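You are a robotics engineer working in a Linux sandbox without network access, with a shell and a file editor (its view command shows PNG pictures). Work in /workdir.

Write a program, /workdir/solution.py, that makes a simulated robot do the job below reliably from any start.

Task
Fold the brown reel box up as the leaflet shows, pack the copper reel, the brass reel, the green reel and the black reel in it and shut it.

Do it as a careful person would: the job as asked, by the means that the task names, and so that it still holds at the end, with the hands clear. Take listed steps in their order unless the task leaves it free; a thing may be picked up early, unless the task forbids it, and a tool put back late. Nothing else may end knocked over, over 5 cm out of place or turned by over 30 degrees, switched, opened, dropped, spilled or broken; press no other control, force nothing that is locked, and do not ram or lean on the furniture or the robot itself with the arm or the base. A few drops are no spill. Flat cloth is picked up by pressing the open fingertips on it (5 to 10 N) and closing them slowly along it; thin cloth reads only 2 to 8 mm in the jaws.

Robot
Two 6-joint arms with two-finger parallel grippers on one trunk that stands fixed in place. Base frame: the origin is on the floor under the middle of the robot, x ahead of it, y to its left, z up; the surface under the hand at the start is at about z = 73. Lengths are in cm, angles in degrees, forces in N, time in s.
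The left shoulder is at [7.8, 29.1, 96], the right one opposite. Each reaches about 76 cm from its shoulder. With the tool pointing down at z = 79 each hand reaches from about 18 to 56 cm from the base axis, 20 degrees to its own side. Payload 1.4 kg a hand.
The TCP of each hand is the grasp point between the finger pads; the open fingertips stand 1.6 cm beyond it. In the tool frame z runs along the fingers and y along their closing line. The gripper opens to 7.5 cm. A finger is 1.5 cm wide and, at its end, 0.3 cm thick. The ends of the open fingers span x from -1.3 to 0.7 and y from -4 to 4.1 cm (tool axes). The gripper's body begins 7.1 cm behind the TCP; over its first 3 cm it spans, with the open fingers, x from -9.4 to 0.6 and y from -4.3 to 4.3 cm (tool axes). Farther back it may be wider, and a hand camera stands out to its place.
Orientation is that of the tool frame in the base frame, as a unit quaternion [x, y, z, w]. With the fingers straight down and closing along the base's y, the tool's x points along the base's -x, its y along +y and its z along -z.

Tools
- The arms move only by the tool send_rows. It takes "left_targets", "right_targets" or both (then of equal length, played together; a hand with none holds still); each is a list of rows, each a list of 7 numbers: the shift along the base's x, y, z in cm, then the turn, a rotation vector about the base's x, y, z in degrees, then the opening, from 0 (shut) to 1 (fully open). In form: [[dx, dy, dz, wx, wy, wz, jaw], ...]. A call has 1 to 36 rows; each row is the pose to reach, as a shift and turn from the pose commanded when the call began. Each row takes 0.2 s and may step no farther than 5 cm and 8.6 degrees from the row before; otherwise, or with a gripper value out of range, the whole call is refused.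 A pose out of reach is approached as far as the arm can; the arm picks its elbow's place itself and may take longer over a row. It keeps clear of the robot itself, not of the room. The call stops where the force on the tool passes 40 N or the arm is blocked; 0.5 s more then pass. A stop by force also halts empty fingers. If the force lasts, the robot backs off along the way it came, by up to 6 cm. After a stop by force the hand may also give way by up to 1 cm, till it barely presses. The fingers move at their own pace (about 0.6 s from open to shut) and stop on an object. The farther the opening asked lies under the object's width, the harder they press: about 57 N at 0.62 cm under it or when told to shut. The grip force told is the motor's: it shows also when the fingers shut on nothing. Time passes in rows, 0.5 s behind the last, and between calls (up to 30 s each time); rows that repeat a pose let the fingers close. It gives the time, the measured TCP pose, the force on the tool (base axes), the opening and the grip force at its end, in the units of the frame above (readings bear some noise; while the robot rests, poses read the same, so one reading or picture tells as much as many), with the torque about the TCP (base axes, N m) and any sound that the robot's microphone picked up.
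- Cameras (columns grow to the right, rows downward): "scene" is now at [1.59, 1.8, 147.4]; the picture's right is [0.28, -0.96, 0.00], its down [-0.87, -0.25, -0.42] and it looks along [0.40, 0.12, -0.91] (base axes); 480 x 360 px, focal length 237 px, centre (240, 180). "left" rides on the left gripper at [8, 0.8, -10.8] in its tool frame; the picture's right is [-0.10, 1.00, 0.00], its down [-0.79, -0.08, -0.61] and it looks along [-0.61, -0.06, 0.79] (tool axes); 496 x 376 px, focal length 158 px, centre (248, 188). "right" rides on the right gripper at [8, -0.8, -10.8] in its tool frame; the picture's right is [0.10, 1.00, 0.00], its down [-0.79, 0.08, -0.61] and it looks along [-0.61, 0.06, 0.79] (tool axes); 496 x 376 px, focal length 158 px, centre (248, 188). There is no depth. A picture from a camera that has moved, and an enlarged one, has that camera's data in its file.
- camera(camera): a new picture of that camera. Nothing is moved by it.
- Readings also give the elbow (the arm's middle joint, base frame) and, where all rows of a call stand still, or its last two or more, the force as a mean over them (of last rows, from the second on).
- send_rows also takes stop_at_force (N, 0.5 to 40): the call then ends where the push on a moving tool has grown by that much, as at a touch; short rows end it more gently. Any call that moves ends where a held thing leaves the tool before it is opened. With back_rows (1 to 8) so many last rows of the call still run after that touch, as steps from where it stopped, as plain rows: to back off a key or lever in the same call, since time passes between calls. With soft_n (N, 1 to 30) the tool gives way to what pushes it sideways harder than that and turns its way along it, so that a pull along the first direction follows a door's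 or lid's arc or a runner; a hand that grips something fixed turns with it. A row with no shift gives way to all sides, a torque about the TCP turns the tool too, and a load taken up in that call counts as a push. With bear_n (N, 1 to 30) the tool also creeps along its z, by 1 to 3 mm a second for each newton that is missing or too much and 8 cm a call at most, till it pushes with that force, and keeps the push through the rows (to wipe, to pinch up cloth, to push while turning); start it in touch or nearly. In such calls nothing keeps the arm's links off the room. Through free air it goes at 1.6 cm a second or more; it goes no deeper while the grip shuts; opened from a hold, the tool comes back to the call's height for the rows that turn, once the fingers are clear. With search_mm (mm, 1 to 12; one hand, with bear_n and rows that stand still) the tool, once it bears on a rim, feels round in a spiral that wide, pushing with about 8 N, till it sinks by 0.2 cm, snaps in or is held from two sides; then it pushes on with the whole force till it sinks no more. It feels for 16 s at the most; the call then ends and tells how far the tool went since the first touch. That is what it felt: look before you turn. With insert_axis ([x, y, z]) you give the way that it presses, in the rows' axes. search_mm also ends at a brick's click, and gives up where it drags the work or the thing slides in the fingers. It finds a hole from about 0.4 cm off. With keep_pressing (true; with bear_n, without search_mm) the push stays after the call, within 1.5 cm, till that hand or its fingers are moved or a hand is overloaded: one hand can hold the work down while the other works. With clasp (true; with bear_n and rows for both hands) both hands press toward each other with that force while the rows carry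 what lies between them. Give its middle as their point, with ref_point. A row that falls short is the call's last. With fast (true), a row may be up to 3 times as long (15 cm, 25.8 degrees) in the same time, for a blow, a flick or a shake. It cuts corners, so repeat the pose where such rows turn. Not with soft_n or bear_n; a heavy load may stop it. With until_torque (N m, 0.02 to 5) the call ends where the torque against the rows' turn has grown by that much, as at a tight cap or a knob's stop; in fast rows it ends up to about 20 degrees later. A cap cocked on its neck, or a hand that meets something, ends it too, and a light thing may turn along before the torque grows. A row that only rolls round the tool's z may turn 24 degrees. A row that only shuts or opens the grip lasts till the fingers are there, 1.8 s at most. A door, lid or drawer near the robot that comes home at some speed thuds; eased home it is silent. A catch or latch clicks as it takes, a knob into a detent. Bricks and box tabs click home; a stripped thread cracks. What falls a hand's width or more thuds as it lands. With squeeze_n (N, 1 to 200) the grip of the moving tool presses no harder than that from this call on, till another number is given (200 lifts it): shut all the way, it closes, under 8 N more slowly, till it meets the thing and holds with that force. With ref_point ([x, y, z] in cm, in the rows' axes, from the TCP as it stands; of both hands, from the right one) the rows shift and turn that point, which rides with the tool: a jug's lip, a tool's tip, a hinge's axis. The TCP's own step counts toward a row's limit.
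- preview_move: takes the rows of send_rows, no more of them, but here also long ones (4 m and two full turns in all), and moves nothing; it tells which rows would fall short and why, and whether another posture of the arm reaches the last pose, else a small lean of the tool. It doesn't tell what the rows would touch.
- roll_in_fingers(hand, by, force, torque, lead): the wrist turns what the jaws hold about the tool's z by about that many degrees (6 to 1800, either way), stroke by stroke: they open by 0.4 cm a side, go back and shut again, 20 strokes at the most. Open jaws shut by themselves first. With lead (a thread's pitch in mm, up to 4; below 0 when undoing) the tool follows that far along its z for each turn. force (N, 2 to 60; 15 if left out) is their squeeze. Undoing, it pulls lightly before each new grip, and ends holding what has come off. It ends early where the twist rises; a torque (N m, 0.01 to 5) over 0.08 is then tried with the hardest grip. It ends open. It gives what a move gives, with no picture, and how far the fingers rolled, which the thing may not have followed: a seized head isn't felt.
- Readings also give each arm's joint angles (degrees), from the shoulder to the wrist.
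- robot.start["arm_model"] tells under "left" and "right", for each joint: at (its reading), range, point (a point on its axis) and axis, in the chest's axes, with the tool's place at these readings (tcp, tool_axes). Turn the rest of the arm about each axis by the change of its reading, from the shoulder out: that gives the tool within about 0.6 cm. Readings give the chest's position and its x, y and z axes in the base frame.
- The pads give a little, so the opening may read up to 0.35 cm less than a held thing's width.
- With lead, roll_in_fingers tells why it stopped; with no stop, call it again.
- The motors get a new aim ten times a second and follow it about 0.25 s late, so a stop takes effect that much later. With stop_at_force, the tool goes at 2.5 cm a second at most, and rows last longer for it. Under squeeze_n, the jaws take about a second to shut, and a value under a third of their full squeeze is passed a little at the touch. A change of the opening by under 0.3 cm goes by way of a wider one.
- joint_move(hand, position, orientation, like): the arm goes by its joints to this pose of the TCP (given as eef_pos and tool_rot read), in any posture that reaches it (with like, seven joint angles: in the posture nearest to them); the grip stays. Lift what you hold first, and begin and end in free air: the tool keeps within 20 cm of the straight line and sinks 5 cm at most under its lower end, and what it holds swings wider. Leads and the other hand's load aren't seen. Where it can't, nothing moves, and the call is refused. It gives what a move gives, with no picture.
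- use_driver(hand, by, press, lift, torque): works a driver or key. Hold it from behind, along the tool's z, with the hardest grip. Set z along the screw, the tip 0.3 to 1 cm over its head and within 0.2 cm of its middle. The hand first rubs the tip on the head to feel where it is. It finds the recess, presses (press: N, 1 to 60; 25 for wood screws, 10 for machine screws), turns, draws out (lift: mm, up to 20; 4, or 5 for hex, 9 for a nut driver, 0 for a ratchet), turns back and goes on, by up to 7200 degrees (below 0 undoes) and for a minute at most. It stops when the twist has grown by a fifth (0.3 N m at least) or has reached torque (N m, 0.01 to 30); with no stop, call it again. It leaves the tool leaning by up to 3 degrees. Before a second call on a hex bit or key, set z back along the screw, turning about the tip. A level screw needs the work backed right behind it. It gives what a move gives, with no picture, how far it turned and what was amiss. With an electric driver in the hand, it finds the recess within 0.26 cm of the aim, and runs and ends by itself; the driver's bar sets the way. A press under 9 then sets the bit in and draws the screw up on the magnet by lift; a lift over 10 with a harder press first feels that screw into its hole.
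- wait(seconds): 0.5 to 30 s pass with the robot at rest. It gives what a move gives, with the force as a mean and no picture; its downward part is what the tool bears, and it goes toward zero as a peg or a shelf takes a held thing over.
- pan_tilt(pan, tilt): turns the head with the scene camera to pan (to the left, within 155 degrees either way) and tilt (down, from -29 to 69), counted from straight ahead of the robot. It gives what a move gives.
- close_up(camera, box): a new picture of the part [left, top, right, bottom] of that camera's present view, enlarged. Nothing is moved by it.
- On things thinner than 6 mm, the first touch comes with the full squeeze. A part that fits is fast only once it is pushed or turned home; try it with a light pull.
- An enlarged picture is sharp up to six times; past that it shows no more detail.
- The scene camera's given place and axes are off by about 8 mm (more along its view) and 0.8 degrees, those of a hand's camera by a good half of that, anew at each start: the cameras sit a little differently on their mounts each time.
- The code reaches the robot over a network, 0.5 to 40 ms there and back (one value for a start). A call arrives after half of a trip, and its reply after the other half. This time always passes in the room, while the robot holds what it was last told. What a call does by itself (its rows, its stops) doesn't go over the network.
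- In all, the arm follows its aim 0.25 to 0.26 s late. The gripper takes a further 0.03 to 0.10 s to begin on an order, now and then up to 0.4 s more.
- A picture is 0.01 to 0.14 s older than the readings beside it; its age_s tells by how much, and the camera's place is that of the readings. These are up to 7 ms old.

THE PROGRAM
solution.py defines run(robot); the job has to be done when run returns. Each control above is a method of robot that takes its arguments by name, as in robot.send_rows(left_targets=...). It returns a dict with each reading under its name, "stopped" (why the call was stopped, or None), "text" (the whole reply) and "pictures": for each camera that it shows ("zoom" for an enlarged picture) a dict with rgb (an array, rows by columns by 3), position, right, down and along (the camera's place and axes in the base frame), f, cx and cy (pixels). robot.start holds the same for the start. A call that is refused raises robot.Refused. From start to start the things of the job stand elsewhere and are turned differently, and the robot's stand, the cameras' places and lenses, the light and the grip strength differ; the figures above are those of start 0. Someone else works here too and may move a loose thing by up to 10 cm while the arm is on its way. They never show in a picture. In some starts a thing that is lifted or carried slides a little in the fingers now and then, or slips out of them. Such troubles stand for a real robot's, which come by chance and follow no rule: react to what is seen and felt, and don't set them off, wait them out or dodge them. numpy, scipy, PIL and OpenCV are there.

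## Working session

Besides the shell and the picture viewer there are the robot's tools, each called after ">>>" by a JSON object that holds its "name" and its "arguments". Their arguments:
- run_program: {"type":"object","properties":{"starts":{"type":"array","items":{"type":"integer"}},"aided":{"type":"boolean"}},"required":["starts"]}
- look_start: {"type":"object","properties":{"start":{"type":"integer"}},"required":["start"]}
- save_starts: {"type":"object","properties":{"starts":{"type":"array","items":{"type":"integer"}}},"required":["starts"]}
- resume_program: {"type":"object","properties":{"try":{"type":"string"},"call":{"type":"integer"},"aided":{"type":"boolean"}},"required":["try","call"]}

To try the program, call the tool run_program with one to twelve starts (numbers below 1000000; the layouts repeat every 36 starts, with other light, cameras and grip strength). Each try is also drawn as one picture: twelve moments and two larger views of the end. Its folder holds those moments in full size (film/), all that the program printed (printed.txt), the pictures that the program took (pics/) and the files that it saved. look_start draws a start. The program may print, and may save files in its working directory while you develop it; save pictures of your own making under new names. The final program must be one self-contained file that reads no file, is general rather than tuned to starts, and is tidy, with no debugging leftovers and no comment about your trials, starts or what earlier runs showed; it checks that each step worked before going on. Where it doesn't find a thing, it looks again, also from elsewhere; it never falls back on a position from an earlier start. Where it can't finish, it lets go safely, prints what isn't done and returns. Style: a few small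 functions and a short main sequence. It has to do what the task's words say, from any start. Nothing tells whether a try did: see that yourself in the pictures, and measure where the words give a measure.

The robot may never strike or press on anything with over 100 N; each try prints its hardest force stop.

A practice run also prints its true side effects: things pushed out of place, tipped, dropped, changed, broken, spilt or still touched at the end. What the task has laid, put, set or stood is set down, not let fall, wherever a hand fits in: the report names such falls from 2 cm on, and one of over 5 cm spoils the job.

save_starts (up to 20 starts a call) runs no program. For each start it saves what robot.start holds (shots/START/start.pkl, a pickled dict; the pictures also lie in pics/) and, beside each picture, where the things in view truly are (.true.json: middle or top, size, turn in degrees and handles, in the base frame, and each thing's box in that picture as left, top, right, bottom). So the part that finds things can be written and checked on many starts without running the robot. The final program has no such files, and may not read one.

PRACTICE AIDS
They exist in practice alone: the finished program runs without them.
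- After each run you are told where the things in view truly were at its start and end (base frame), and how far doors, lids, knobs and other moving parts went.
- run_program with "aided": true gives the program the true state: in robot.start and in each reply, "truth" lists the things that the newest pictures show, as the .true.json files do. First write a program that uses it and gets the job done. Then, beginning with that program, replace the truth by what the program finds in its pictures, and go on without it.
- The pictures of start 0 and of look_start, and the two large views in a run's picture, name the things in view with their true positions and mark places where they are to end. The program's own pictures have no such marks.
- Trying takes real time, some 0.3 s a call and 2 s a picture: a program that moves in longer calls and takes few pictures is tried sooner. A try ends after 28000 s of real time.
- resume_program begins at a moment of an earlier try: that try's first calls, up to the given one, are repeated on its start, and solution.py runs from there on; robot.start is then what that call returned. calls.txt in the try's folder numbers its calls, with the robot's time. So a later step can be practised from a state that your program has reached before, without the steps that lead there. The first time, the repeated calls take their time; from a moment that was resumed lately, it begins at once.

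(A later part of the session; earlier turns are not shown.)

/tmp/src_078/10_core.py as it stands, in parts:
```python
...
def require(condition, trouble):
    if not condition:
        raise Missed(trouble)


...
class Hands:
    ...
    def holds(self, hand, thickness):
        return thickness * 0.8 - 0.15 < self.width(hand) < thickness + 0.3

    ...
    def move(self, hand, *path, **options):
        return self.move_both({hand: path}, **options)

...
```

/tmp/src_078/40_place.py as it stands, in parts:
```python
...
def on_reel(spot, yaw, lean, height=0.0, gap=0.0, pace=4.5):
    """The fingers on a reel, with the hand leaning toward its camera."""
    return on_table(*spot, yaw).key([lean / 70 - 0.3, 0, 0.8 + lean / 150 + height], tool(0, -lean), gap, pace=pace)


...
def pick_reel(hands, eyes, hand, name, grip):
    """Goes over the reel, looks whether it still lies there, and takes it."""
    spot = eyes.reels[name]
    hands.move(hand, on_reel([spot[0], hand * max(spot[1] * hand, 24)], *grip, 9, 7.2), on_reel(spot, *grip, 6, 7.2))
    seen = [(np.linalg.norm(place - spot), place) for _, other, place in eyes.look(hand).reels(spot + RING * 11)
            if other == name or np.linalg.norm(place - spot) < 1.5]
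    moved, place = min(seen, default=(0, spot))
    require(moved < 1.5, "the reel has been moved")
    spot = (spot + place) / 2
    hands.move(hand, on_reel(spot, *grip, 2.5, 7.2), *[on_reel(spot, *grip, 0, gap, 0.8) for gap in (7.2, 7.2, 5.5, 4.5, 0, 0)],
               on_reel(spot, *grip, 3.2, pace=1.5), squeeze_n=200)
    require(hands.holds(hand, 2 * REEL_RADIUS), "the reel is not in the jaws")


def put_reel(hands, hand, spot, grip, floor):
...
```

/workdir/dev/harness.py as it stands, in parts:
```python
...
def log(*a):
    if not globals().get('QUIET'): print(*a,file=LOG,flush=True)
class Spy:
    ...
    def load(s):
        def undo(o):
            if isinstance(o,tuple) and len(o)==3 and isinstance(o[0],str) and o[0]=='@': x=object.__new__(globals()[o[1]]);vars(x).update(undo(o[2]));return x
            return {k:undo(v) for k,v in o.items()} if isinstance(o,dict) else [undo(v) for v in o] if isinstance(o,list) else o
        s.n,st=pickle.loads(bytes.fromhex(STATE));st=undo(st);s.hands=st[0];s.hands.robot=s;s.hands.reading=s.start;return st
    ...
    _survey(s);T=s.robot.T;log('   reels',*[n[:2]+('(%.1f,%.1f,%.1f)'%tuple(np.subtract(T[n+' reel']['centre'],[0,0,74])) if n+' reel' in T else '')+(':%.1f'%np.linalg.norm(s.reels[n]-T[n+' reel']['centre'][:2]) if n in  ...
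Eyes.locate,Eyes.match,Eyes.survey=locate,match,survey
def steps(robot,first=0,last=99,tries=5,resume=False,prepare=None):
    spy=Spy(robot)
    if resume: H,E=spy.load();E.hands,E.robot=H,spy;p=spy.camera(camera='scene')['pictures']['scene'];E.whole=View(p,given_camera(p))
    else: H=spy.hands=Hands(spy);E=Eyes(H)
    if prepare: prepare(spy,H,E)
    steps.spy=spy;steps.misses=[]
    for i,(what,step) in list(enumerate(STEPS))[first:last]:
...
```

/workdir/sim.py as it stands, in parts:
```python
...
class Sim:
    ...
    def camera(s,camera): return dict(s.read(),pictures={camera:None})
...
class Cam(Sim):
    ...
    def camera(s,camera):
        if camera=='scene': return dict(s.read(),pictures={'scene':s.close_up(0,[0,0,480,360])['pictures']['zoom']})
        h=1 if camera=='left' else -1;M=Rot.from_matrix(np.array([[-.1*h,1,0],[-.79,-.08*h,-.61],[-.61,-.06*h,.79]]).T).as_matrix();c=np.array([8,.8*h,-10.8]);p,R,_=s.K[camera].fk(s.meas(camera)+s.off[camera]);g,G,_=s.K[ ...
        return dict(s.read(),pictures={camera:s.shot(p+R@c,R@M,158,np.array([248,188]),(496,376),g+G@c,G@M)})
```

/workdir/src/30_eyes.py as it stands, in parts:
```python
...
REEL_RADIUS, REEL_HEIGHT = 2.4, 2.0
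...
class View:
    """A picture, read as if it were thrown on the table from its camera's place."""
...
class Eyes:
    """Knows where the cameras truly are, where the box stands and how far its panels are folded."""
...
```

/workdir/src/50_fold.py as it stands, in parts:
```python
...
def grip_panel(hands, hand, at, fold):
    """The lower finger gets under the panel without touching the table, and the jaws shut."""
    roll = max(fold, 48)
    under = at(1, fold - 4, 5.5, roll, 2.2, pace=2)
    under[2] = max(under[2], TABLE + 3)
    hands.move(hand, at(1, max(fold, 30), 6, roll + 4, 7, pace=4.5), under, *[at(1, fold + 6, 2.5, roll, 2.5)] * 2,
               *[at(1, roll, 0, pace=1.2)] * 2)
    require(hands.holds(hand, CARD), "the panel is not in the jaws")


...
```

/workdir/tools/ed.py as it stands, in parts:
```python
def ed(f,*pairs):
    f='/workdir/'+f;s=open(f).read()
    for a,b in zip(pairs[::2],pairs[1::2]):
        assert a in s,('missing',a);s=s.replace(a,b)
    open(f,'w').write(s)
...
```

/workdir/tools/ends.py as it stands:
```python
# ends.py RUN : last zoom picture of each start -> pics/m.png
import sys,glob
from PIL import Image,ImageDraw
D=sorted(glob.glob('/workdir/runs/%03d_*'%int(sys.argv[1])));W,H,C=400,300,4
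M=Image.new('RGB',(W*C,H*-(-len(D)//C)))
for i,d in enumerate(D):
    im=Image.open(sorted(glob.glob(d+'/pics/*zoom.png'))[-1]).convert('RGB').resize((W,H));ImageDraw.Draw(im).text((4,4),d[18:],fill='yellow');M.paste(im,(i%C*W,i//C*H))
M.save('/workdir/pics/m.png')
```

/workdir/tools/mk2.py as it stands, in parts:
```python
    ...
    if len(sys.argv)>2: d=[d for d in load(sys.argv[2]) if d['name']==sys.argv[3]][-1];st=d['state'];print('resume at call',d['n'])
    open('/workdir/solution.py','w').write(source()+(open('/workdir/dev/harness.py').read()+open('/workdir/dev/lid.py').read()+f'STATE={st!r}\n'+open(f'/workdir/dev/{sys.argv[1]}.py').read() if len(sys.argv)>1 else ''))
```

>>> {"name": "resume_program", "arguments": {"try": "073_start95", "call": 123, "aided": true}}

```text
start 95: the program ran to its end; ended at 321 s after 31 calls; force stops 0; side effects: reel box front is still touched; reel box inner is still touched; picture: runs/079_start95/film.png
truly, at the start (base frame, cm): brown reel box middle [43.2, -3.9, 73.1], turned -76.0 degrees; copper reel middle [45.8, -30.4, 74.0], turned -130.0 degrees; brown reel box inside top [43.4, -3.9, 73.3], turned -76.0 degrees; brass reel middle [45.1, 20.3, 74.0], turned -52.0 degrees; green reel middle [57.2, -31.0, 74.0], turned -23.0 degrees; black reel middle [30.9, 22.1, 74.0], turned 6.0 degrees; brown reel box left front ear middle [31.4, 5.2, 73.1], turned to -0.0 degrees (shut 90.0, open 0.0); brown reel box left side middle [40.4, 7.4, 73.1], turned to 0.0 degrees (shut 90.0, open 0.0); brown reel box front wall middle [34.3, -6.1, 73.1], turned to -0.0 degrees (shut 90.0, open 0.0); brown reel box wall top middle [31.5, -6.8, 73.1], turned to -0.0 degrees (shut 90.0, open 0.0);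 brown reel box inner wall middle [28.7, -7.5, 73.1], turned to -0.0 degrees (shut 90.0, open 0.0); brown reel box left back ear middle [49.3, 9.6, 73.1], turned to 0.0 degrees (shut 90.0, open 0.0); clamp bar middle [36.5, -67.0, 73.6], turned 0.0 degrees; wire guide middle [43.5, -62.5, 74.8], turned -90.0 degrees; wire guide middle [43.5, -68.0, 74.8], turned -90.0 degrees; brown reel box back wall middle [52.2, -1.7, 73.1], turned to -0.0 degrees (shut 90.0, open 0.0)
truly, at the end (base frame, cm): brown reel box middle [31.1, -2.2, 73.2], turned -87.0 degrees; copper reel middle [45.8, -30.4, 74.0], turned -130.0 degrees; brown reel box inside top [31.3, -2.2, 73.3], turned -87.0 degrees; brass reel middle [45.1, 20.3, 74.0], turned -52.0 degrees; green reel middle [57.2, -31.0, 74.0], turned -23.0 degrees; black reel middle [30.9, 22.1, 74.0], turned 6.0 degrees; brown reel box front wall middle [24.5, -2.5, 75.7], turned to 89.9 degrees (shut 90.0, open 0.0); brown reel box inner wall middle [25.1, -2.5, 75.9], turned to 100.6 degrees (shut 90.0, open 0.0); brown reel box wall top middle [24.8, -2.5, 78.3], turned to 79.9 degrees (shut 90.0, open 0.0); brown reel box left side middle [30.7, 7.0, 75.7], turned to 89.8 degrees (shut 90.0, open 0.0); brown reel box left back ear middle [37.2, 4.4, 75.7], turned to 88.8 degrees (shut 90.0, open 0.0); brown reel box right side middle [31.6, -11.3, 75.7], turned to 89.8 degrees (shut 90.0, open 0.0); brown reel box back wall middle [40.3, -1.8, 73.8], turned to 14.1 degrees (shut 90.0, open 0.0); brown reel box right back ear middle [37.8, -8.2, 75.7], turned to 88.0 degrees (shut 90.0, open 0.0); brown reel box lid middle [48.7, -1.3, 75.9], turned to -0.2 degrees (shut 90.0, open 0.0); brown reel box left lid wing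 middle [48.1, 7.2, 77.8], turned to 92.8 degrees (shut 90.0, open 0.0)
truly, parts that move: brown reel box left front ear turns from 90 (shut) to 0 (open) degrees: -0 at the start, -0 to -0 on the way, -0 at the end; brown reel box left side turns from 90 (shut) to 0 (open) degrees: 0 at the start, 0 to 89.9 on the way, 89.8 at the end; brown reel box front wall turns from 90 (shut) to 0 (open) degrees: -0 at the start, -0 to 90.4 on the way, 89.9 at the end; brown reel box wall top turns from 90 (shut) to 0 (open) degrees: -0 at the start, -0 to 81.4 on the way, 79.9 at the end; brown reel box inner wall turns from 90 (shut) to 0 (open) degrees: -0 at the start, -0 to 100.6 on the way, 100.6 at the end; brown reel box left back ear turns from 90 (shut) to 0 (open) degrees: 0 at the start, 0 to 90.1 on the way, 88.8 at the end; brown reel box back wall turns from 90 (shut) to 0 (open) degrees: -0 at the start, -0 to 40.7 on the way, 14.1 at the end; brown reel box right side turns from 90 (shut) to 0 (open) degrees: 89.9 at the start, 89.8 to 89.9 on the way, 89.8 at the end
True []
```

```bash
cd /workdir && cut -c1-170 runs/079_*/log.txt
```

```text
#125 hold_front t=256 box(31.7,-2.3,0.2;-1/1) RS=90 LS=90 RB=87 LB=88 FW=90 WT=81 IW=99 BW=16 |r F4 w0.86/57 
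   see hold_front [1.] err 0.0,-0.0,0.3 BW=16/16
#127 raise_back t=261 RB=90 LB=90 LID=15 LW=5 |l e-0.4,0.0,-0.1 F4 w0.00 
#128 raise_back(w) t=264 
#129 raise_back t=266 RB=88 BW=41 LID=0 LW=2 |l F5 w0.00 
   see raise_back [0.96 0.96] err -0.1,0.0,0.6 BW=44/41
#131 grip_panel t=271 box(31.4,-2.3,0.1;-1/0) LID=3 FL=45 |l F1 w0.22/57 
#132 fold_flap t=273 BW=16 LID=1 FL=100 |l F2 w0.20/57 
#133 fold_flap t=275 BW=25 FL=50 |l F2 w4.97 
== 8 (call 133) RS=90 LS=90 RB=88 LB=89 FW=90 WT=81 IW=100 BW=25 LID=0 LW=1 FL=50
#134 hold_front t=275 |r e-0.0,-0.4,-0.0 F3 w0.86/57 
   see hold_front [0.92] err -0.1,0.1,0.4 BW=25/25 FL=53/50
#136 grip_panel t=280 LID=-2 LW=40 |l e-0.1,0.3,-0.5 F2 w0.48/6 
#137 fold_wing t=284 BW=4 LID=-7 LW=122 |l e-1.2,0.7,-1.2 F1 w0.20/57 
#138 fold_wing t=285 box(31.3,-2.6,0.1;-3/0) BW=-0 LID=0 LW=165 |l e-0.4,1.3,0.1 F13 w2.96 
#139 fold_wing(w) t=288 
#140 fold_wing t=292 BW=14 |l F3 w7.36 
   see fold_wing [0.99 0.99 0.8 ] err 0.1,0.1,0.4 BW=14/14 FL=54/50 LW=93/165
== 9 (call 141) RS=90 LS=90 RB=88 LB=89 FW=90 WT=81 IW=100 BW=14 LID=-0 LW=165 FL=50
#142 withdraw t=294 WT=80 |r F2 w2.87 
#144 withdraw t=299 |l F1 w7.36 |r F2 w7.44 
   see hold_front [0.96] err 0.1,0.0,0.3 BW=12/14 FL=55/50
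#146 hold_front t=304 LW=93 |l e-0.4,0.0,-0.3 F4 w0.87/57 
#147 hold_front t=305 box(31.2,-2.6,0.1;0/0) |l F1 w0.87/56 
   see hold_front [0.94] err 0.0,0.2,0.2 BW=12/14 FL=55/50
#149 grip_panel t=309 RW=37 |r e0.2,-0.4,-0.2 F3 w0.49/8 
#150 fold_wing t=312 BW=0 RW=121 |r e0.0,0.3,0.4 F4 w0.21/57 
#151 fold_wing t=314 box(31.0,-2.2,0.1;3/0) RW=170 |r F11 w2.99 
#152 fold_wing(w) t=317 
#153 fold_wing t=321 BW=14 |r F3 w7.50 
   see fold_wing [1.   0.81 0.81] err 0.1,0.2,-0.5 BW=13/14 FL=56/49 RW=98/171
== 10 (call 154) RS=90 LS=90 RB=88 LB=89 FW=90 WT=80 IW=101 BW=14 LID=-0 LW=93 FL=49 RW=171
```

```bash
cd /workdir && grep -h "grip_panel" runs/0[67][5738]_*/log.txt | grep -o "w[0-9.]*\(/[0-9]*\)\?" | sort | tr '\n' ' '; echo; for t in tip_tray turn_box pick_reel roll_front; do echo $t; grep -h "#[0-9]* $t" runs/0[67][5738]_*/log.txt | grep -o "w[0-9.]*/[0-9]*" | cut -d/ -f1 | sort | uniq -c | tr -s ' \n' ' '; echo; done
```

```text
w0.00 w0.00 w0.01 w0.17/55 w0.17/59 w0.18/51 w0.18/56 w0.18/57 w0.18/59 w0.19/51 w0.19/51 w0.19/53 w0.19/53 w0.19/54 w0.19/55 w0.19/55 w0.19/56 w0.19/56 w0.19/57 w0.19/57 w0.19/57 w0.19/57 w0.19/58 w0.19/59 w0.19/59 w0.19/59 w0.20/48 w0.20/51 w0.20/51 w0.20/52 w0.20/53 w0.20/53 w0.20/54 w0.20/54 w0.20/55 w0.20/55 w0.20/55 w0.20/56 w0.20/56 w0.20/57 w0.20/57 w0.20/58 w0.20/58 w0.20/59 w0.20/59 w0.20/59 w0.20/60 w0.21/51 w0.21/51 w0.21/53 w0.21/53 w0.21/53 w0.21/53 w0.21/53 w0.21/55 w0.21/55 w0.21/55 w0.21/56 w0.21/56 w0.21/58 w0.21/59 w0.21/60 w0.22/43 w0.22/50 w0.22/50 w0.22/51 w0.22/52 w0.22/53 w0.22/53 w0.22/53 w0.22/53 w0.22/53 w0.22/54 w0.22/55 w0.22/57 w0.22/57 w0.23/51 w0.23/52 w0.23/54 w0.23/54 w0.23/55 w0.23/56 w0.24/43 w0.24/50 w0.24/50 w0.24/51 w0.24/51 w0.24/53 w2.50 w2.53/2 w5.46 w5.50 
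tip_tray
 3 w0.18 9 w0.19 15 w0.20 12 w0.21 11 w0.22 6 w0.23 2 w0.24 
turn_box
 6 w0.84 3 w0.85 11 w0.86 14 w0.87 10 w0.88 3 w0.89 3 w0.90 2 w0.91 
pick_reel
 3 w4.64 4 w4.65 8 w4.66 19 w4.67 24 w4.68 30 w4.69 31 w4.70 11 w4.71 5 w4.72 1 w4.73 
roll_front
 2 w0.18 3 w0.19 5 w0.20 4 w0.21 9 w0.22 4 w0.23 1 w0.24 1 w0.80 3 w0.81 1 w0.82 8 w0.83 5 w0.84 4 w0.85 4 w0.86 2 w0.87 
```

```bash
cd /workdir && sed -i 's/\*\[at(1, roll, 0, pace=1.2)\] \* 2)/*[at(1, roll, 0, pace=1.5)] * 4)/' src/50_fold.py && grep -n "pace=1.5)\] \* 4" src/50_fold.py; cat loc/r2.py | head -30; ls runs/078_start100/pics | grep -c left
```

```text
228:               *[at(1, roll, 0, pace=1.5)] * 4)
exec(open('/workdir/loc/v0.py').read())
V=pickle.load(open('/tmp/V.pkl','rb'));ok={};bad=[];t=time.time()
for s,c,p,pl,so,T in V:
    v=View(p,Frame(*pl),so);area=SURVEY if c not in HANDS else pl[0]+pl[1][:,2]*10+[[-16,-16,0],[16,16,0]];t=time.time();F=v.reels(area);t=time.time()-t;kind=c if c not in HANDS else 'hand'
    for k in REELS:
        if k in F and k in T and np.linalg.norm(F[k][1]-T[k])<(4 if c=='start' else 1.5): ok.setdefault((kind,k),[]).append([F[k][0],np.linalg.norm(F[k][1]-T[k])])
        else:
            if k in F: bad.append((round(float(F[k][0]),2),s,c,k,F[k][1].round().tolist()))
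            if k in T and v.shows(T[k]+RING*3).all() and (T[k]>area.min(0)[:2]).all() and (T[k]<area.max(0)[:2]).all(): print('miss',s,c,k,T[k])
for k in sorted(ok): a=np.array(ok[k]);print(k,len(a),np.sort(a[:,0])[:3],'%.2f'%np.median(a[:,0]),'err %.2f %.2f'%(np.median(a[:,1]),a[:,1].max()))
print(sorted(bad,key=lambda b:-b[0])[:12],t)
18
```

```bash
cd /workdir && python3 - <<'E'
import json,glob
for f in sorted(glob.glob('shots/31/pics/*scene*.true.json'))[:1]:
    T=json.load(open(f));T=T if isinstance(T,list) else T.get('things',T)
    for t in T:
        if 'reel box' not in t['name']: print(t['name'],t.get('size'))
E
cat > /tmp/e.py <<'E'
from ed import *
ed('src/40_place.py',"""for gap in (7.2, 7.2, 5.5, 4.5, 0, 0)],
               on_reel(spot, *grip, 3.2, pace=1.5), squeeze_n=200)
    require(hands.holds(hand, 2 * REEL_RADIUS), "the reel is not in the jaws")
""","""for gap in (7.2, 7.2, 5.5, 4.5, 0, 0)],
               squeeze_n=200)
    require(hands.holds(hand, 2 * REEL_RADIUS), "the reel is not in the jaws")
    hands.move(hand, on_reel(spot, *grip, 3.2, pace=1.5))
""")
ed('dev/harness.py',"Eyes.locate,Eyes.match,Eyes.survey=locate,match,survey","""Eyes.locate,Eyes.match,Eyes.survey=locate,match,survey
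_reels=View.reels
def reels(s,area):
    R=list(_reels(s,area))
    if s.camera.origin[2]<120: log('   hand sees',*['%s %.1f off %.1f'%(n,m,np.linalg.norm(p-area.mean(0)[:2])) for m,n,p in R] or ['NOTHING'])
    return R
View.reels=reels""")
E
PYTHONPATH=tools python3 /tmp/e.py; python3 tools/mk2.py all; python3 -c "import solution"; rm -f log.txt; cat tools/sum.py
```

```text
copper reel [4.8, 4.8, 2.0]
brass reel [4.8, 4.8, 2.0]
green reel [4.8, 4.8, 2.0]
black reel [4.8, 4.8, 2.0]
# usage: sum.py run [ctx] : compact view of the logs of a run's starts
import sys,glob,re
ctx=int(sys.argv[2]) if len(sys.argv)>2 else 4
for d in sorted(glob.glob('/workdir/runs/%03d_*'%int(sys.argv[1]))):
    L=open(d+'/log.txt').read().split('\n');print('=====',d[14:],[l.split()[2] for l in L if l.startswith('#')][-1]);show=set()
    for i,l in enumerate(L):
        if 'MISSED' in l: show|=set(range(i-ctx,i+1))
        if re.search('REFUSED|>>(?!heard: click)',l) or re.match('== (5|16) ',l): show.add(i)
        m=re.search(r'see (\S+) \[(.*)\] (?:err|at) (\S+)',l)
        if m and (max(map(float,m[2].split()))<.75 or 'tip=' not in l and '] err' in l and max(abs(float(v))/k for v,k in zip(m[3].split(','),(.5,.5,1.6)))>1): show.add(i)
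    for i in sorted(show): print(L[i][:190])
```

>>> {"name": "run_program", "arguments": {"starts": [123456,777001,500012,999999,31415,271828]}}

```text
start 123456: the program ran to its end; ended at 596 s after 312 calls; force stops 0; side effects: none; picture: runs/080_start123456/film.png
truly, at the start (base frame, cm): brown reel box middle [43.1, 6.1, 73.1], turned 70.0 degrees; copper reel middle [41.2, -28.1, 74.0], turned 94.0 degrees; brown reel box inside top [42.9, 6.1, 73.3], turned 70.0 degrees; brass reel middle [37.8, 29.2, 74.0], turned 169.0 degrees; green reel middle [43.7, -15.9, 74.0], turned 38.0 degrees; black reel middle [53.9, 24.6, 74.0], turned 78.0 degrees; brown reel box right lid wing middle [29.5, 22.2, 73.1], turned to 0.0 degrees (shut 90.0, open 0.0); brown reel box right back ear middle [38.4, 20.2, 73.1], turned to 0.0 degrees (shut 90.0, open 0.0); brown reel box left side middle [39.1, -5.0, 73.1], turned to 0.0 degrees (shut 90.0, open 0.0); brown reel box lid middle [26.2, 12.1, 73.1], turned to -0.0 degrees (shut 90.0, open 0.0); brown reel box back wall middle [34.4, 9.2, 73.1], turned to -0.0 degrees (shut 90.0, open 0.0); brown reel box left front ear middle [47.8, -8.1, 73.1], turned to -0.0 degrees (shut 90.0, open 0.0); brown reel box right side middle [47.1, 17.1, 73.1], turned to -0.0 degrees (shut 90.0, open 0.0); brown reel box left back ear middle [30.5, -1.8, 73.1], turned to 0.0 degrees (shut 90.0, open 0.0); brown reel box lid flap middle [18.5, 14.9, 73.1], turned to -0.0 degrees (shut 90.0, open 0.0); brown reel box left lid wing middle [22.4, 2.3, 73.1], turned to 0.0 degrees (shut 90.0, open 0.0)
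truly, at the end (base frame, cm): brown reel box middle [36.0, -2.3, 73.1], turned 8.0 degrees; black reel middle [33.8, -4.5, 74.3], turned 177.0 degrees; clamp bar middle [36.5, -62.0, 73.6], turned 0.0 degrees; wire guide middle [43.5, -57.5, 74.8], turned -90.0 degrees; wire guide middle [43.5, -63.0, 74.8], turned -90.0 degrees; steel thumb nut middle [36.5, -70.5, 73.7], turned -90.0 degrees; axle pin middle [44.4, -69.5, 76.3], turned -90.0 degrees; axle pin middle [48.2, -69.5, 76.3], turned -90.0 degrees; pin rack middle [52.0, -69.5, 74.3], turned -90.0 degrees; grooved roller middle [43.0, -77.5, 73.7], turned -90.0 degrees; slide block middle [58.0, -33.5, 73.8], turned 0.0 degrees; grooved roller middle [51.6, -77.5, 73.7], turned -90.0 degrees; grooved roller middle [47.3, -84.1, 73.7], turned -90.0 degrees; brown reel box wall top middle [36.8, -8.6, 78.3], turned to 83.1 degrees (shut 90.0, open 0.0); brown reel box front wall middle [36.8, -8.9, 75.7], turned to 89.5 degrees (shut 90.0, open 0.0)
truly, parts that move: brown reel box right lid wing turns from 90 (shut) to 0 (open) degrees: 0 at the start, 0 to 172 on the way, 97.9 at the end; brown reel box right back ear turns from 90 (shut) to 0 (open) degrees: 0 at the start, -28.6 to 153.4 on the way, 89.4 at the end; brown reel box left side turns from 90 (shut) to 0 (open) degrees: 0 at the start, 0 to 143.1 on the way, 89.8 at the end; brown reel box lid turns from 90 (shut) to 0 (open) degrees: -0 at the start, -2.5 to 90.9 on the way, 90.9 at the end; brown reel box back wall turns from 90 (shut) to 0 (open) degrees: -0 at the start, -5.4 to 90.5 on the way, 87.4 at the end; brown reel box left front ear turns from 90 (shut) to 0 (open) degrees: -0 at the start, -18.8 to 135.2 on the way, 89.6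 at the end; brown reel box right side turns from 90 (shut) to 0 (open) degrees: -0 at the start, -0 to 147.1 on the way, 89.4 at the end; brown reel box left back ear turns from 90 (shut) to 0 (open) degrees: 0 at the start, -18.7 to 152.4 on the way, 89.4 at the end
True ['7:the panel is not in the jaws']

start 777001: the program ran to its end; ended at 526 s after 271 calls; force stops 0; side effects: none; picture: runs/080_start777001/film.png
truly, at the start (base frame, cm): brown reel box middle [34.9, -4.5, 73.1], turned -83.0 degrees; copper reel middle [31.3, -38.3, 74.0], turned -14.0 degrees; brown reel box inside top [35.1, -4.5, 73.3], turned -83.0 degrees; brass reel middle [32.4, 15.5, 74.0], turned -79.0 degrees; green reel middle [46.7, -29.7, 74.0], turned 2.0 degrees; black reel middle [43.8, 14.9, 74.0], turned 82.0 degrees; brown reel box left front ear middle [24.3, 6.0, 73.1], turned to -0.0 degrees (shut 90.0, open 0.0); brown reel box left side middle [33.4, 7.1, 73.1], turned to 0.0 degrees (shut 90.0, open 0.0); brown reel box front wall middle [25.8, -5.7, 73.1], turned to -0.0 degrees (shut 90.0, open 0.0); brown reel box wall top middle [22.9, -6.0, 73.1], turned to -0.0 degrees (shut 90.0, open 0.0); slide block middle [43.0, -43.5, 73.8], turned 0.0 degrees; brown reel box inner wall middle [20.1, -6.4, 73.1], turned to -0.0 degrees (shut 90.0, open 0.0); brown reel box right side middle [36.4, -16.1, 73.1], turned to 0.0 degrees (shut 90.0, open 0.0); brown reel box left back ear middle [42.5, 8.3, 73.1], turned to 0.0 degrees (shut 90.0, open 0.0); brown reel box right front ear middle [27.2, -17.3, 73.1], turned to -0.0 degrees (shut 90.0, open 0.0); brown reel box right back ear middle [45.5, -15.0, 73.1], turned to 0.0 degrees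 (shut 90.0, open 0.0)
truly, at the end (base frame, cm): brown reel box middle [35.7, -1.5, 73.1], turned 7.0 degrees; black reel middle [34.1, -4.3, 74.3], turned 167.0 degrees; slide block middle [43.0, -43.5, 73.8], turned 0.0 degrees; wire guide middle [28.5, -67.5, 74.8], turned -90.0 degrees; wire guide middle [28.5, -73.0, 74.8], turned -90.0 degrees; clamp bar middle [21.5, -72.0, 73.6], turned 0.0 degrees; axle pin middle [29.4, -79.5, 76.3], turned -90.0 degrees; axle pin middle [33.2, -79.5, 76.3], turned -90.0 degrees; axle pin middle [37.0, -79.5, 76.3], turned -90.0 degrees; pin rack middle [37.0, -79.5, 74.3], turned -90.0 degrees; axle pin middle [40.8, -79.5, 76.3], turned -90.0 degrees; steel thumb nut middle [21.5, -80.5, 73.7], turned -90.0 degrees; axle pin middle [44.6, -79.5, 76.3], turned -90.0 degrees; grooved roller middle [28.0, -87.5, 73.7], turned -90.0 degrees; grooved roller middle [36.6, -87.5, 73.7], turned -90.0 degrees; leaflet middle [65.9, -70.0, 86.3], turned -90.0 degrees
truly, parts that move: brown reel box left front ear turns from 90 (shut) to 0 (open) degrees: -0 at the start, -17.9 to 141.3 on the way, 89.6 at the end; brown reel box left side turns from 90 (shut) to 0 (open) degrees: 0 at the start, 0 to 142.7 on the way, 90 at the end; brown reel box front wall turns from 90 (shut) to 0 (open) degrees: -0 at the start, -0 to 90.3 on the way, 89.5 at the end; brown reel box wall top turns from 90 (shut) to 0 (open) degrees: -0 at the start, -0 to 90.7 on the way, 85.8 at the end; brown reel box inner wall turns from 90 (shut) to 0 (open) degrees: -0 at the start, -0 to 110.8 on the way, 93.4 at the end; brown reel box right side turns from 90 (shut) to 0 (open) degrees: 0 at the start, 0 to 147.1 on the way, 89.4 at the end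; brown reel box left back ear turns from 90 (shut) to 0 (open) degrees: 0 at the start, -17.8 to 152.9 on the way, 89.5 at the end; brown reel box right front ear turns from 90 (shut) to 0 (open) degrees: -0 at the start, -28.6 to 143 on the way, 89.6 at the end
True []

start 500012: the program ran to its end; ended at 557 s after 295 calls; force stops 0; side effects: none; picture: runs/080_start500012/film.png
truly, at the start (base frame, cm): brown reel box middle [42.1, -5.1, 73.1], turned -81.0 degrees; copper reel middle [46.7, -31.4, 74.0], turned -85.0 degrees; brown reel box inside top [42.2, -5.1, 73.3], turned -81.0 degrees; brass reel middle [56.0, 19.5, 74.0], turned -29.0 degrees; green reel middle [67.8, -24.9, 74.0], turned 1.0 degrees; black reel middle [37.0, 13.5, 74.0], turned -6.0 degrees; brown reel box left front ear middle [31.1, 5.0, 73.1], turned to -0.0 degrees (shut 90.0, open 0.0); brown reel box left side middle [40.2, 6.4, 73.1], turned to 0.0 degrees (shut 90.0, open 0.0); brown reel box front wall middle [32.9, -6.6, 73.1], turned to -0.0 degrees (shut 90.0, open 0.0); brown reel box wall top middle [30.1, -7.0, 73.1], turned to -0.0 degrees (shut 90.0, open 0.0); brown reel box left back ear middle [49.3, 7.8, 73.1], turned to 0.0 degrees (shut 90.0, open 0.0); brown reel box inner wall middle [27.3, -7.5, 73.1], turned to -0.0 degrees (shut 90.0, open 0.0); brown reel box back wall middle [51.2, -3.7, 73.1], turned to -0.0 degrees (shut 90.0, open 0.0); brown reel box left lid wing middle [58.4, 8.2, 73.1], turned to 0.0 degrees (shut 90.0, open 0.0); wire guide middle [38.5, -67.5, 74.8], turned -90.0 degrees; brown reel box right front ear middle [34.7, -18.1, 73.1], turned to -0.0 degrees (shut 90.0, open 0.0)
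truly, at the end (base frame, cm): brown reel box middle [35.8, -1.8, 73.1], turned 7.0 degrees; copper reel middle [40.6, -3.5, 74.3], turned 12.0 degrees; brown reel box inside top [35.8, -1.6, 73.3], turned 7.0 degrees; brass reel middle [31.0, 0.4, 74.3], turned 68.0 degrees; green reel middle [37.6, 1.3, 74.3], turned 98.0 degrees; black reel middle [33.8, -4.4, 74.3], turned 90.0 degrees; wire guide middle [38.5, -67.5, 74.8], turned -90.0 degrees; clamp bar middle [31.5, -72.0, 73.6], turned 0.0 degrees; wire guide middle [38.5, -73.0, 74.8], turned -90.0 degrees; slide block middle [53.0, -43.5, 73.8], turned 0.0 degrees; axle pin middle [39.4, -79.5, 76.3], turned -90.0 degrees; steel thumb nut middle [31.5, -80.5, 73.7], turned -90.0 degrees; axle pin middle [43.2, -79.5, 76.3], turned -90.0 degrees; axle pin middle [47.0, -79.5, 76.3], turned -90.0 degrees; pin rack middle [47.0, -79.5, 74.3], turned -90.0 degrees; axle pin middle [50.8, -79.5, 76.3], turned -90.0 degrees
truly, parts that move: brown reel box left front ear turns from 90 (shut) to 0 (open) degrees: -0 at the start, -17.6 to 142.6 on the way, 89.6 at the end; brown reel box left side turns from 90 (shut) to 0 (open) degrees: 0 at the start, 0 to 142.6 on the way, 89 at the end; brown reel box front wall turns from 90 (shut) to 0 (open) degrees: -0 at the start, -0 to 90.3 on the way, 89.5 at the end; brown reel box wall top turns from 90 (shut) to 0 (open) degrees: -0 at the start, -0.1 to 90.4 on the way, 84.7 at the end; brown reel box left back ear turns from 90 (shut) to 0 (open) degrees: 0 at the start, -17.5 to 152 on the way, 89.5 at the end; brown reel box inner wall turns from 90 (shut) to 0 (open) degrees: -0 at the start, -0 to 109.4 on the way, 94.5 at the end; brown reel box back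 wall turns from 90 (shut) to 0 (open) degrees: -0 at the start, -3.4 to 90.5 on the way, 87.8 at the end; brown reel box left lid wing turns from 90 (shut) to 0 (open) degrees: 0 at the start, 0 to 170.4 on the way, 96.5 at the end
True ['2:stopped in row 3 (right hand']

start 999999: the program ran to its end; ended at 532 s after 278 calls; force stops 1, the hardest at 40 N; side effects: none; picture: runs/080_start999999/film.png
truly, at the start (base frame, cm): brown reel box middle [45.5, 3.1, 73.1], turned -110.0 degrees; copper reel middle [47.8, -22.2, 74.0], turned 141.0 degrees; brown reel box inside top [45.6, 3.0, 73.3], turned -110.0 degrees; brass reel middle [31.2, 23.9, 74.0], turned 109.0 degrees; green reel middle [28.3, -17.6, 74.0], turned -129.0 degrees; black reel middle [55.5, 26.1, 74.0], turned -120.0 degrees; brown reel box left front ear middle [40.9, 17.2, 73.1], turned to -0.0 degrees (shut 90.0, open 0.0); brown reel box inner wall middle [31.4, 8.2, 73.1], turned to -0.0 degrees (shut 90.0, open 0.0); brown reel box wall top middle [34.1, 7.3, 73.1], turned to -0.0 degrees (shut 90.0, open 0.0); brown reel box right front ear middle [32.7, -4.7, 73.1], turned to -0.0 degrees (shut 90.0, open 0.0); brown reel box front wall middle [36.8, 6.3, 73.1], turned to -0.0 degrees (shut 90.0, open 0.0); brown reel box right side middle [41.4, -7.9, 73.1], turned to 0.0 degrees (shut 90.0, open 0.0); brown reel box left side middle [49.5, 14.0, 73.1], turned to 0.0 degrees (shut 90.0, open 0.0); brown reel box right back ear middle [50.0, -11.1, 73.1], turned to 0.0 degrees (shut 90.0, open 0.0); brown reel box left back ear middle [58.1, 10.8, 73.1], turned to 0.0 degrees (shut 90.0, open 0.0); brown reel box back wall middle [54.1, -0.1,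 73.1], turned to -0.0 degrees (shut 90.0, open 0.0)
truly, at the end (base frame, cm): black reel middle [33.9, -4.0, 74.3], turned -22.0 degrees; wire guide middle [38.5, -57.5, 74.8], turned -90.0 degrees; clamp bar middle [31.5, -62.0, 73.6], turned 0.0 degrees; wire guide middle [38.5, -63.0, 74.8], turned -90.0 degrees; axle pin middle [39.4, -69.5, 76.3], turned -90.0 degrees; steel thumb nut middle [31.5, -70.5, 73.7], turned -90.0 degrees; axle pin middle [43.2, -69.5, 76.3], turned -90.0 degrees; axle pin middle [47.0, -69.5, 76.3], turned -90.0 degrees; pin rack middle [47.0, -69.5, 74.3], turned -90.0 degrees; grooved roller middle [38.0, -77.5, 73.7], turned -90.0 degrees; slide block middle [53.0, -33.5, 73.8], turned 0.0 degrees; grooved roller middle [46.6, -77.5, 73.7], turned -90.0 degrees; grooved roller middle [42.3, -84.1, 73.7], turned -90.0 degrees; grooved roller middle [55.2, -77.5, 73.7], turned -90.0 degrees; grooved roller middle [50.9, -84.1, 73.7], turned -90.0 degrees; brown reel box wall top middle [36.8, -8.2, 78.3], turned to 85.0 degrees (shut 90.0, open 0.0)
truly, parts that move: brown reel box left front ear turns from 90 (shut) to 0 (open) degrees: -0 at the start, -18 to 142.7 on the way, 89.6 at the end; brown reel box inner wall turns from 90 (shut) to 0 (open) degrees: -0 at the start, -0 to 110.9 on the way, 94.2 at the end; brown reel box wall top turns from 90 (shut) to 0 (open) degrees: -0 at the start, -0 to 90.8 on the way, 85 at the end; brown reel box right front ear turns from 90 (shut) to 0 (open) degrees: -0 at the start, -25.1 to 142.5 on the way, 89.6 at the end; brown reel box front wall turns from 90 (shut) to 0 (open) degrees: -0 at the start, -0 to 90.4 on the way, 89.5 at the end; brown reel box right side turns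 from 90 (shut) to 0 (open) degrees: 0 at the start, -0.1 to 145.4 on the way, 89.2 at the end; brown reel box left side turns from 90 (shut) to 0 (open) degrees: 0 at the start, 0 to 142.7 on the way, 89 at the end; brown reel box right back ear turns from 90 (shut) to 0 (open) degrees: 0 at the start, -25 to 152.5 on the way, 90 at the end
True ['2:stopped in row 2 (right hand', '7:the panel is not in the jaws']

start 31415: the program ran to its end; ended at 508 s after 255 calls; force stops 0; side effects: none; picture: runs/080_start31415/film.png
truly, at the start (base frame, cm): brown reel box middle [43.2, -3.9, 73.1], turned -76.0 degrees; copper reel middle [45.8, -30.4, 74.0], turned -130.0 degrees; brown reel box inside top [43.4, -3.9, 73.3], turned -76.0 degrees; brass reel middle [45.1, 20.3, 74.0], turned -52.0 degrees; green reel middle [57.2, -31.0, 74.0], turned -23.0 degrees; black reel middle [30.9, 22.1, 74.0], turned 6.0 degrees; brown reel box left front ear middle [31.4, 5.2, 73.1], turned to -0.0 degrees (shut 90.0, open 0.0); brown reel box left side middle [40.4, 7.4, 73.1], turned to 0.0 degrees (shut 90.0, open 0.0); brown reel box front wall middle [34.3, -6.1, 73.1], turned to -0.0 degrees (shut 90.0, open 0.0); brown reel box wall top middle [31.5, -6.8, 73.1], turned to -0.0 degrees (shut 90.0, open 0.0); brown reel box inner wall middle [28.7, -7.5, 73.1], turned to -0.0 degrees (shut 90.0, open 0.0); brown reel box left back ear middle [49.3, 9.6, 73.1], turned to 0.0 degrees (shut 90.0, open 0.0); brown reel box back wall middle [52.2, -1.7, 73.1], turned to -0.0 degrees (shut 90.0, open 0.0); clamp bar middle [36.5, -67.0, 73.6], turned 0.0 degrees; wire guide middle [43.5, -62.5, 74.8], turned -90.0 degrees; brown reel box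 right front ear middle [37.1, -17.5, 73.1], turned to -0.0 degrees (shut 90.0, open 0.0)
truly, at the end (base frame, cm): brown reel box middle [35.6, -2.7, 73.1], turned 8.0 degrees; copper reel middle [40.3, -4.1, 74.3], turned -31.0 degrees; green reel middle [37.2, 0.6, 74.3], turned 75.0 degrees; black reel middle [34.0, -5.3, 74.3], turned 134.0 degrees; wire guide middle [43.5, -62.5, 74.8], turned -90.0 degrees; clamp bar middle [36.5, -67.0, 73.6], turned 0.0 degrees; wire guide middle [43.5, -68.0, 74.8], turned -90.0 degrees; steel thumb nut middle [36.5, -75.5, 73.7], turned -90.0 degrees; axle pin middle [44.4, -74.5, 76.3], turned -90.0 degrees; axle pin middle [48.2, -74.5, 76.3], turned -90.0 degrees; slide block middle [58.0, -38.5, 73.8], turned 0.0 degrees; axle pin middle [52.0, -74.5, 76.3], turned -90.0 degrees; pin rack middle [52.0, -74.5, 74.3], turned -90.0 degrees; grooved roller middle [43.0, -82.5, 73.7], turned -90.0 degrees; grooved roller middle [51.6, -82.5, 73.7], turned -90.0 degrees; brown reel box wall top middle [36.6, -9.0, 78.3], turned to 85.8 degrees (shut 90.0, open 0.0)
truly, parts that move: brown reel box left front ear turns from 90 (shut) to 0 (open) degrees: -0 at the start, -14.5 to 141.5 on the way, 89.6 at the end; brown reel box left side turns from 90 (shut) to 0 (open) degrees: 0 at the start, -0.1 to 141.6 on the way, 89 at the end; brown reel box front wall turns from 90 (shut) to 0 (open) degrees: -0 at the start, -0 to 90.4 on the way, 89.4 at the end; brown reel box wall top turns from 90 (shut) to 0 (open) degrees: -0 at the start, -0 to 91.7 on the way, 85.8 at the end; brown reel box inner wall turns from 90 (shut) to 0 (open) degrees: -0 at the start, -0 to 110.2 on the way, 93.4 at the end; brown reel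 box left back ear turns from 90 (shut) to 0 (open) degrees: 0 at the start, -14.5 to 152.3 on the way, 89.4 at the end; brown reel box back wall turns from 90 (shut) to 0 (open) degrees: -0 at the start, -5.6 to 90.5 on the way, 87.4 at the end; brown reel box right front ear turns from 90 (shut) to 0 (open) degrees: -0 at the start, -33 to 141.7 on the way, 89.6 at the end
True ['7:the panel is not in the jaws']

start 271828: the program ran to its end; ended at 534 s after 277 calls; force stops 0; side effects: none; picture: runs/080_start271828/film.png
truly, at the start (base frame, cm): brown reel box middle [32.2, -4.1, 73.1], turned -56.0 degrees; copper reel middle [26.0, -33.2, 74.0], turned 6.0 degrees; brown reel box inside top [32.4, -4.0, 73.3], turned -56.0 degrees; brass reel middle [35.1, 22.9, 74.0], turned -139.0 degrees; green reel middle [49.5, -21.1, 74.0], turned -134.0 degrees; black reel middle [56.4, 17.3, 74.0], turned 165.0 degrees; brown reel box left lid wing middle [41.3, 14.9, 73.1], turned to 0.0 degrees (shut 90.0, open 0.0); brown reel box left back ear middle [33.2, 10.7, 73.1], turned to 0.0 degrees (shut 90.0, open 0.0); brown reel box lid middle [47.0, 6.0, 73.1], turned to -0.0 degrees (shut 90.0, open 0.0); brown reel box back wall middle [39.9, 1.1, 73.1], turned to -0.0 degrees (shut 90.0, open 0.0); brown reel box left side middle [25.6, 5.5, 73.1], turned to 0.0 degrees (shut 90.0, open 0.0); brown reel box lid flap middle [53.8, 10.7, 73.1], turned to 0.0 degrees (shut 90.0, open 0.0); brown reel box right front ear middle [31.2, -19.0, 73.1], turned to -0.0 degrees (shut 90.0, open 0.0); brown reel box front wall middle [24.6, -9.3, 73.1], turned to -0.0 degrees (shut 90.0, open 0.0); brown reel box wall top middle [22.2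, -11.0, 73.1], turned to -0.0 degrees (shut 90.0, open 0.0); brown reel box right side middle [38.9, -13.8, 73.1], turned to 0.0 degrees (shut 90.0, open 0.0)
truly, at the end (base frame, cm): brown reel box middle [36.0, -2.6, 73.1], turned 8.0 degrees; black reel middle [34.5, -5.7, 74.3], turned -101.0 degrees; wire guide middle [33.5, -62.5, 74.8], turned -90.0 degrees; clamp bar middle [26.5, -67.0, 73.6], turned 0.0 degrees; wire guide middle [33.5, -68.0, 74.8], turned -90.0 degrees; slide block middle [48.0, -38.5, 73.8], turned 0.0 degrees; axle pin middle [34.4, -74.5, 76.3], turned -90.0 degrees; axle pin middle [38.2, -74.5, 76.3], turned -90.0 degrees; steel thumb nut middle [26.5, -75.5, 73.7], turned -90.0 degrees; axle pin middle [42.0, -74.5, 76.3], turned -90.0 degrees; pin rack middle [42.0, -74.5, 74.3], turned -90.0 degrees; axle pin middle [45.8, -74.5, 76.3], turned -90.0 degrees; axle pin middle [49.6, -74.5, 76.3], turned -90.0 degrees; grooved roller middle [33.0, -82.5, 73.7], turned -90.0 degrees; grooved roller middle [41.6, -82.5, 73.7], turned -90.0 degrees; grooved roller middle [50.2, -82.5, 73.7], turned -90.0 degrees
truly, parts that move: brown reel box left lid wing turns from 90 (shut) to 0 (open) degrees: 0 at the start, 0 to 172 on the way, 97.9 at the end; brown reel box left back ear turns from 90 (shut) to 0 (open) degrees: 0 at the start, -17 to 152.7 on the way, 89.4 at the end; brown reel box lid turns from 90 (shut) to 0 (open) degrees: -0 at the start, -0.4 to 91 on the way, 91 at the end; brown reel box back wall turns from 90 (shut) to 0 (open) degrees: -0 at the start, -4 to 90.5 on the way, 87.4 at the end; brown reel box left side turns from 90 (shut) to 0 (open) degrees: 0 at the start, 0 to 142.4 on the way, 89.2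 at the end; brown reel box lid flap turns from 90 (shut) to 0 (open) degrees: 0 at the start, 0 to 100 on the way, 88.4 at the end; brown reel box right front ear turns from 90 (shut) to 0 (open) degrees: -0 at the start, -28.6 to 142.6 on the way, 89.6 at the end; brown reel box front wall turns from 90 (shut) to 0 (open) degrees: -0 at the start, -0 to 90.3 on the way, 89.4 at the end
True []
```

```bash
cd /workdir; python3 tools/ends.py 080 && python3 tools/sum.py 080; grep -h "hand sees" runs/080_*/log.txt | cut -c13- | tr '\n' ';'; echo; for f in runs/080_*/log.txt; do sed -n '/== 7 /,/== 8 /p' $f | grep "grip_panel\|see" | cut -c1-120; echo; done
```

```text
===== 080_start123456 t=596
== 5 (call 153) 
#180 raise_back(w) t=345 
#181 raise_back t=346 |l F3 w0.01 
   see raise_back [0.95 0.94] at 31.3,3.8,-0.4 BW=46/nan
#183 grip_panel t=352 |l e0.2,-0.1,0.4 F3 w0.78/5 
!!! MISSED raise the back wall and fold the flap the panel is not in the jaws
#227 raise_back t=448 |r e1.0,-0.2,-0.2 F8 w0.00 >>the left forearm leant on something, up to 4 N 
#228 raise_back(w) t=451 >>the left forearm leant on something, up to 4 N 
== 16 (call 312) 
===== 080_start271828 t=534
== 5 (call 136) 
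== 16 (call 277) 
===== 080_start31415 t=508
== 5 (call 96) 
#123 raise_back(w) t=256 
#124 raise_back t=257 |l e0.2,0.5,0.0 F4 w0.01 
   see raise_back [0.95 0.95] at 31.2,-2.5,-0.2 BW=45/nan
#126 grip_panel t=263 |l F3 w0.72/6 
!!! MISSED raise the back wall and fold the flap the panel is not in the jaws
== 16 (call 255) 
===== 080_start500012 t=557
#78 start_side t=124 |l F1 w7.50 |r F8 w7.40 
#79 start_side t=126 |r F20 w5.73/3 
#80 start_side t=130 |r e-0.2,-0.6,-0.1 F19 w4.70/15 
#81 start_side t=131 |r e-0.3,-1.1,0.3 F1 w4.32 >>stopped in row 3 (right hand): the held thing left the tool; the commanded pose is now the measured one 
!!! MISSED fold the right side up stopped in row 3 (right hand): the held thing left the tool; the commanded pose is now the measured one
== 5 (call 141) 
== 16 (call 295) 
===== 080_start777001 t=526
== 5 (call 130) 
== 16 (call 271) 
===== 080_start999999 t=531
   see fold_side [0.99] at 34.0,1.4,-2.2 LS=83/nan RS=11/nan
#71 start_side t=112 |l F1 w7.45 |r F6 w7.43 
#72 start_side t=114 |r F21 w5.69/3 
#73 start_side t=115 |r e-0.5,-0.2,0.2 F1 w5.70 >>stopped in row 2 (right hand): the force on the tool passed its limit at 40 N  
!!! MISSED fold the right side up stopped in row 2 (right hand): the force on the tool passed its limit at 40 N (the readings are from after the stop); the commanded pose is now the measured
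== 5 (call 119) 
#146 raise_back(w) t=281 
#147 raise_back t=282 |l F4 w0.00 
   see raise_back [0.95 0.95] at 31.9,2.2,-0.5 BW=47/nan
#149 grip_panel t=288 |l F3 w0.81/6 
!!! MISSED raise the back wall and fold the flap the panel is not in the jaws
== 16 (call 278) 
 green 1.1 off 0.4; black 2.0 off 0.3; brass 2.8 off 0.2; copper 2.1 off 0.3 green 0.6 off 8.3; black 1.5 off 7.6 brass 2.4 off 0.3; green 2.1 off 0.3; black 2.1 off 0.4; green 0.8 off 0.4; black 1.0 off 0.3; copper 1.0 off 0.4; brass 1.9 off 0.2; green 0.8 off 0.3; black 1.1 off 0.3; copper 1.4 off 0.3 green 2.3 off 10.8; brass 2.5 off 0.2 copper 0.5 off 15.4; green 1.1 off 0.3; black 5.2 off 0.2; black 1.2 off 0.3; copper 0.7 off 0.3; brass 2.1 off 0.5; green 0.9 off 0.3; green 0.7 off 0.5; black 1.6 off 0.2; black 1.8 off 0.0; brass 2.0 off 0.2; copper 1.3 off 0.2; brass 2.6 off 0.2; green 1.2 off 0.2; black 1.6 off 0.2; green 3.0 off 0.0; copper 1.6 off 0.5; copper 0.6 off 11.6 brass 4.8 off 0.2; green 2.5 off 0.2; black 1.7 off 0.4;
   see hold_front [1.] at 31.6,3.8,-0.6 BW=18/nan
   see raise_back [0.95 0.94] at 31.3,3.8,-0.4 BW=46/nan
#183 grip_panel t=352 |l e0.2,-0.1,0.4 F3 w0.78/5 
   see hold_front [0.77] at 31.0,3.8,-0.5 BW=43/nan
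   see hold_front [0.88] at 30.5,3.8,-0.2 BW=41/nan
   see raise_back [0.87 0.87] at 30.3,3.9,1.0 BW=48/nan
#201 grip_panel t=391 |l F1 w0.24/53 

   see hold_front [0.91] at 31.5,0.0,-0.2 BW=18/nan
   see raise_back [0.95 0.95] at 31.4,-0.0,-0.4 BW=47/nan
#166 grip_panel t=325 |l e-0.4,-0.2,-0.1 F3 w0.24/55 

   see hold_front [0.99] at 31.4,-2.6,-0.8 BW=16/nan
   see raise_back [0.95 0.95] at 31.2,-2.5,-0.2 BW=45/nan
#126 grip_panel t=263 |l F3 w0.72/6 
   see hold_front [0.82] at 30.8,-2.5,-0.1 BW=41/nan
   see hold_front [0.88] at 30.1,-2.5,0.4 BW=40/nan
   see raise_back [0.86 0.86] at 29.9,-2.3,2.4 BW=46/nan
#144 grip_panel t=302 |l F4 w0.21/57 

   see hold_front [0.98] at 31.4,-3.6,-0.9 BW=17/nan
   see raise_back [0.87 0.87] at 31.0,-3.5,-0.2 BW=43/nan
#171 grip_panel t=327 |l F3 w0.23/58 

   see hold_front [0.98] at 31.7,-2.8,-0.6 BW=18/nan
   see raise_back [0.94 0.94] at 31.5,-2.7,-0.2 BW=45/nan
#160 grip_panel t=317 |l F1 w0.23/39 

   see hold_front [0.97] at 32.0,2.2,-0.7 BW=18/nan
   see raise_back [0.95 0.95] at 31.9,2.2,-0.5 BW=47/nan
#149 grip_panel t=288 |l F3 w0.81/6 
   see hold_front [0.81] at 31.4,2.2,-0.3 BW=42/nan
   see hold_front [0.89] at 30.9,2.3,0.0 BW=41/nan
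   see raise_back [0.88 0.88] at 30.8,2.4,1.1 BW=47/nan
#167 grip_panel t=326 |l F4 w0.22/56 
```

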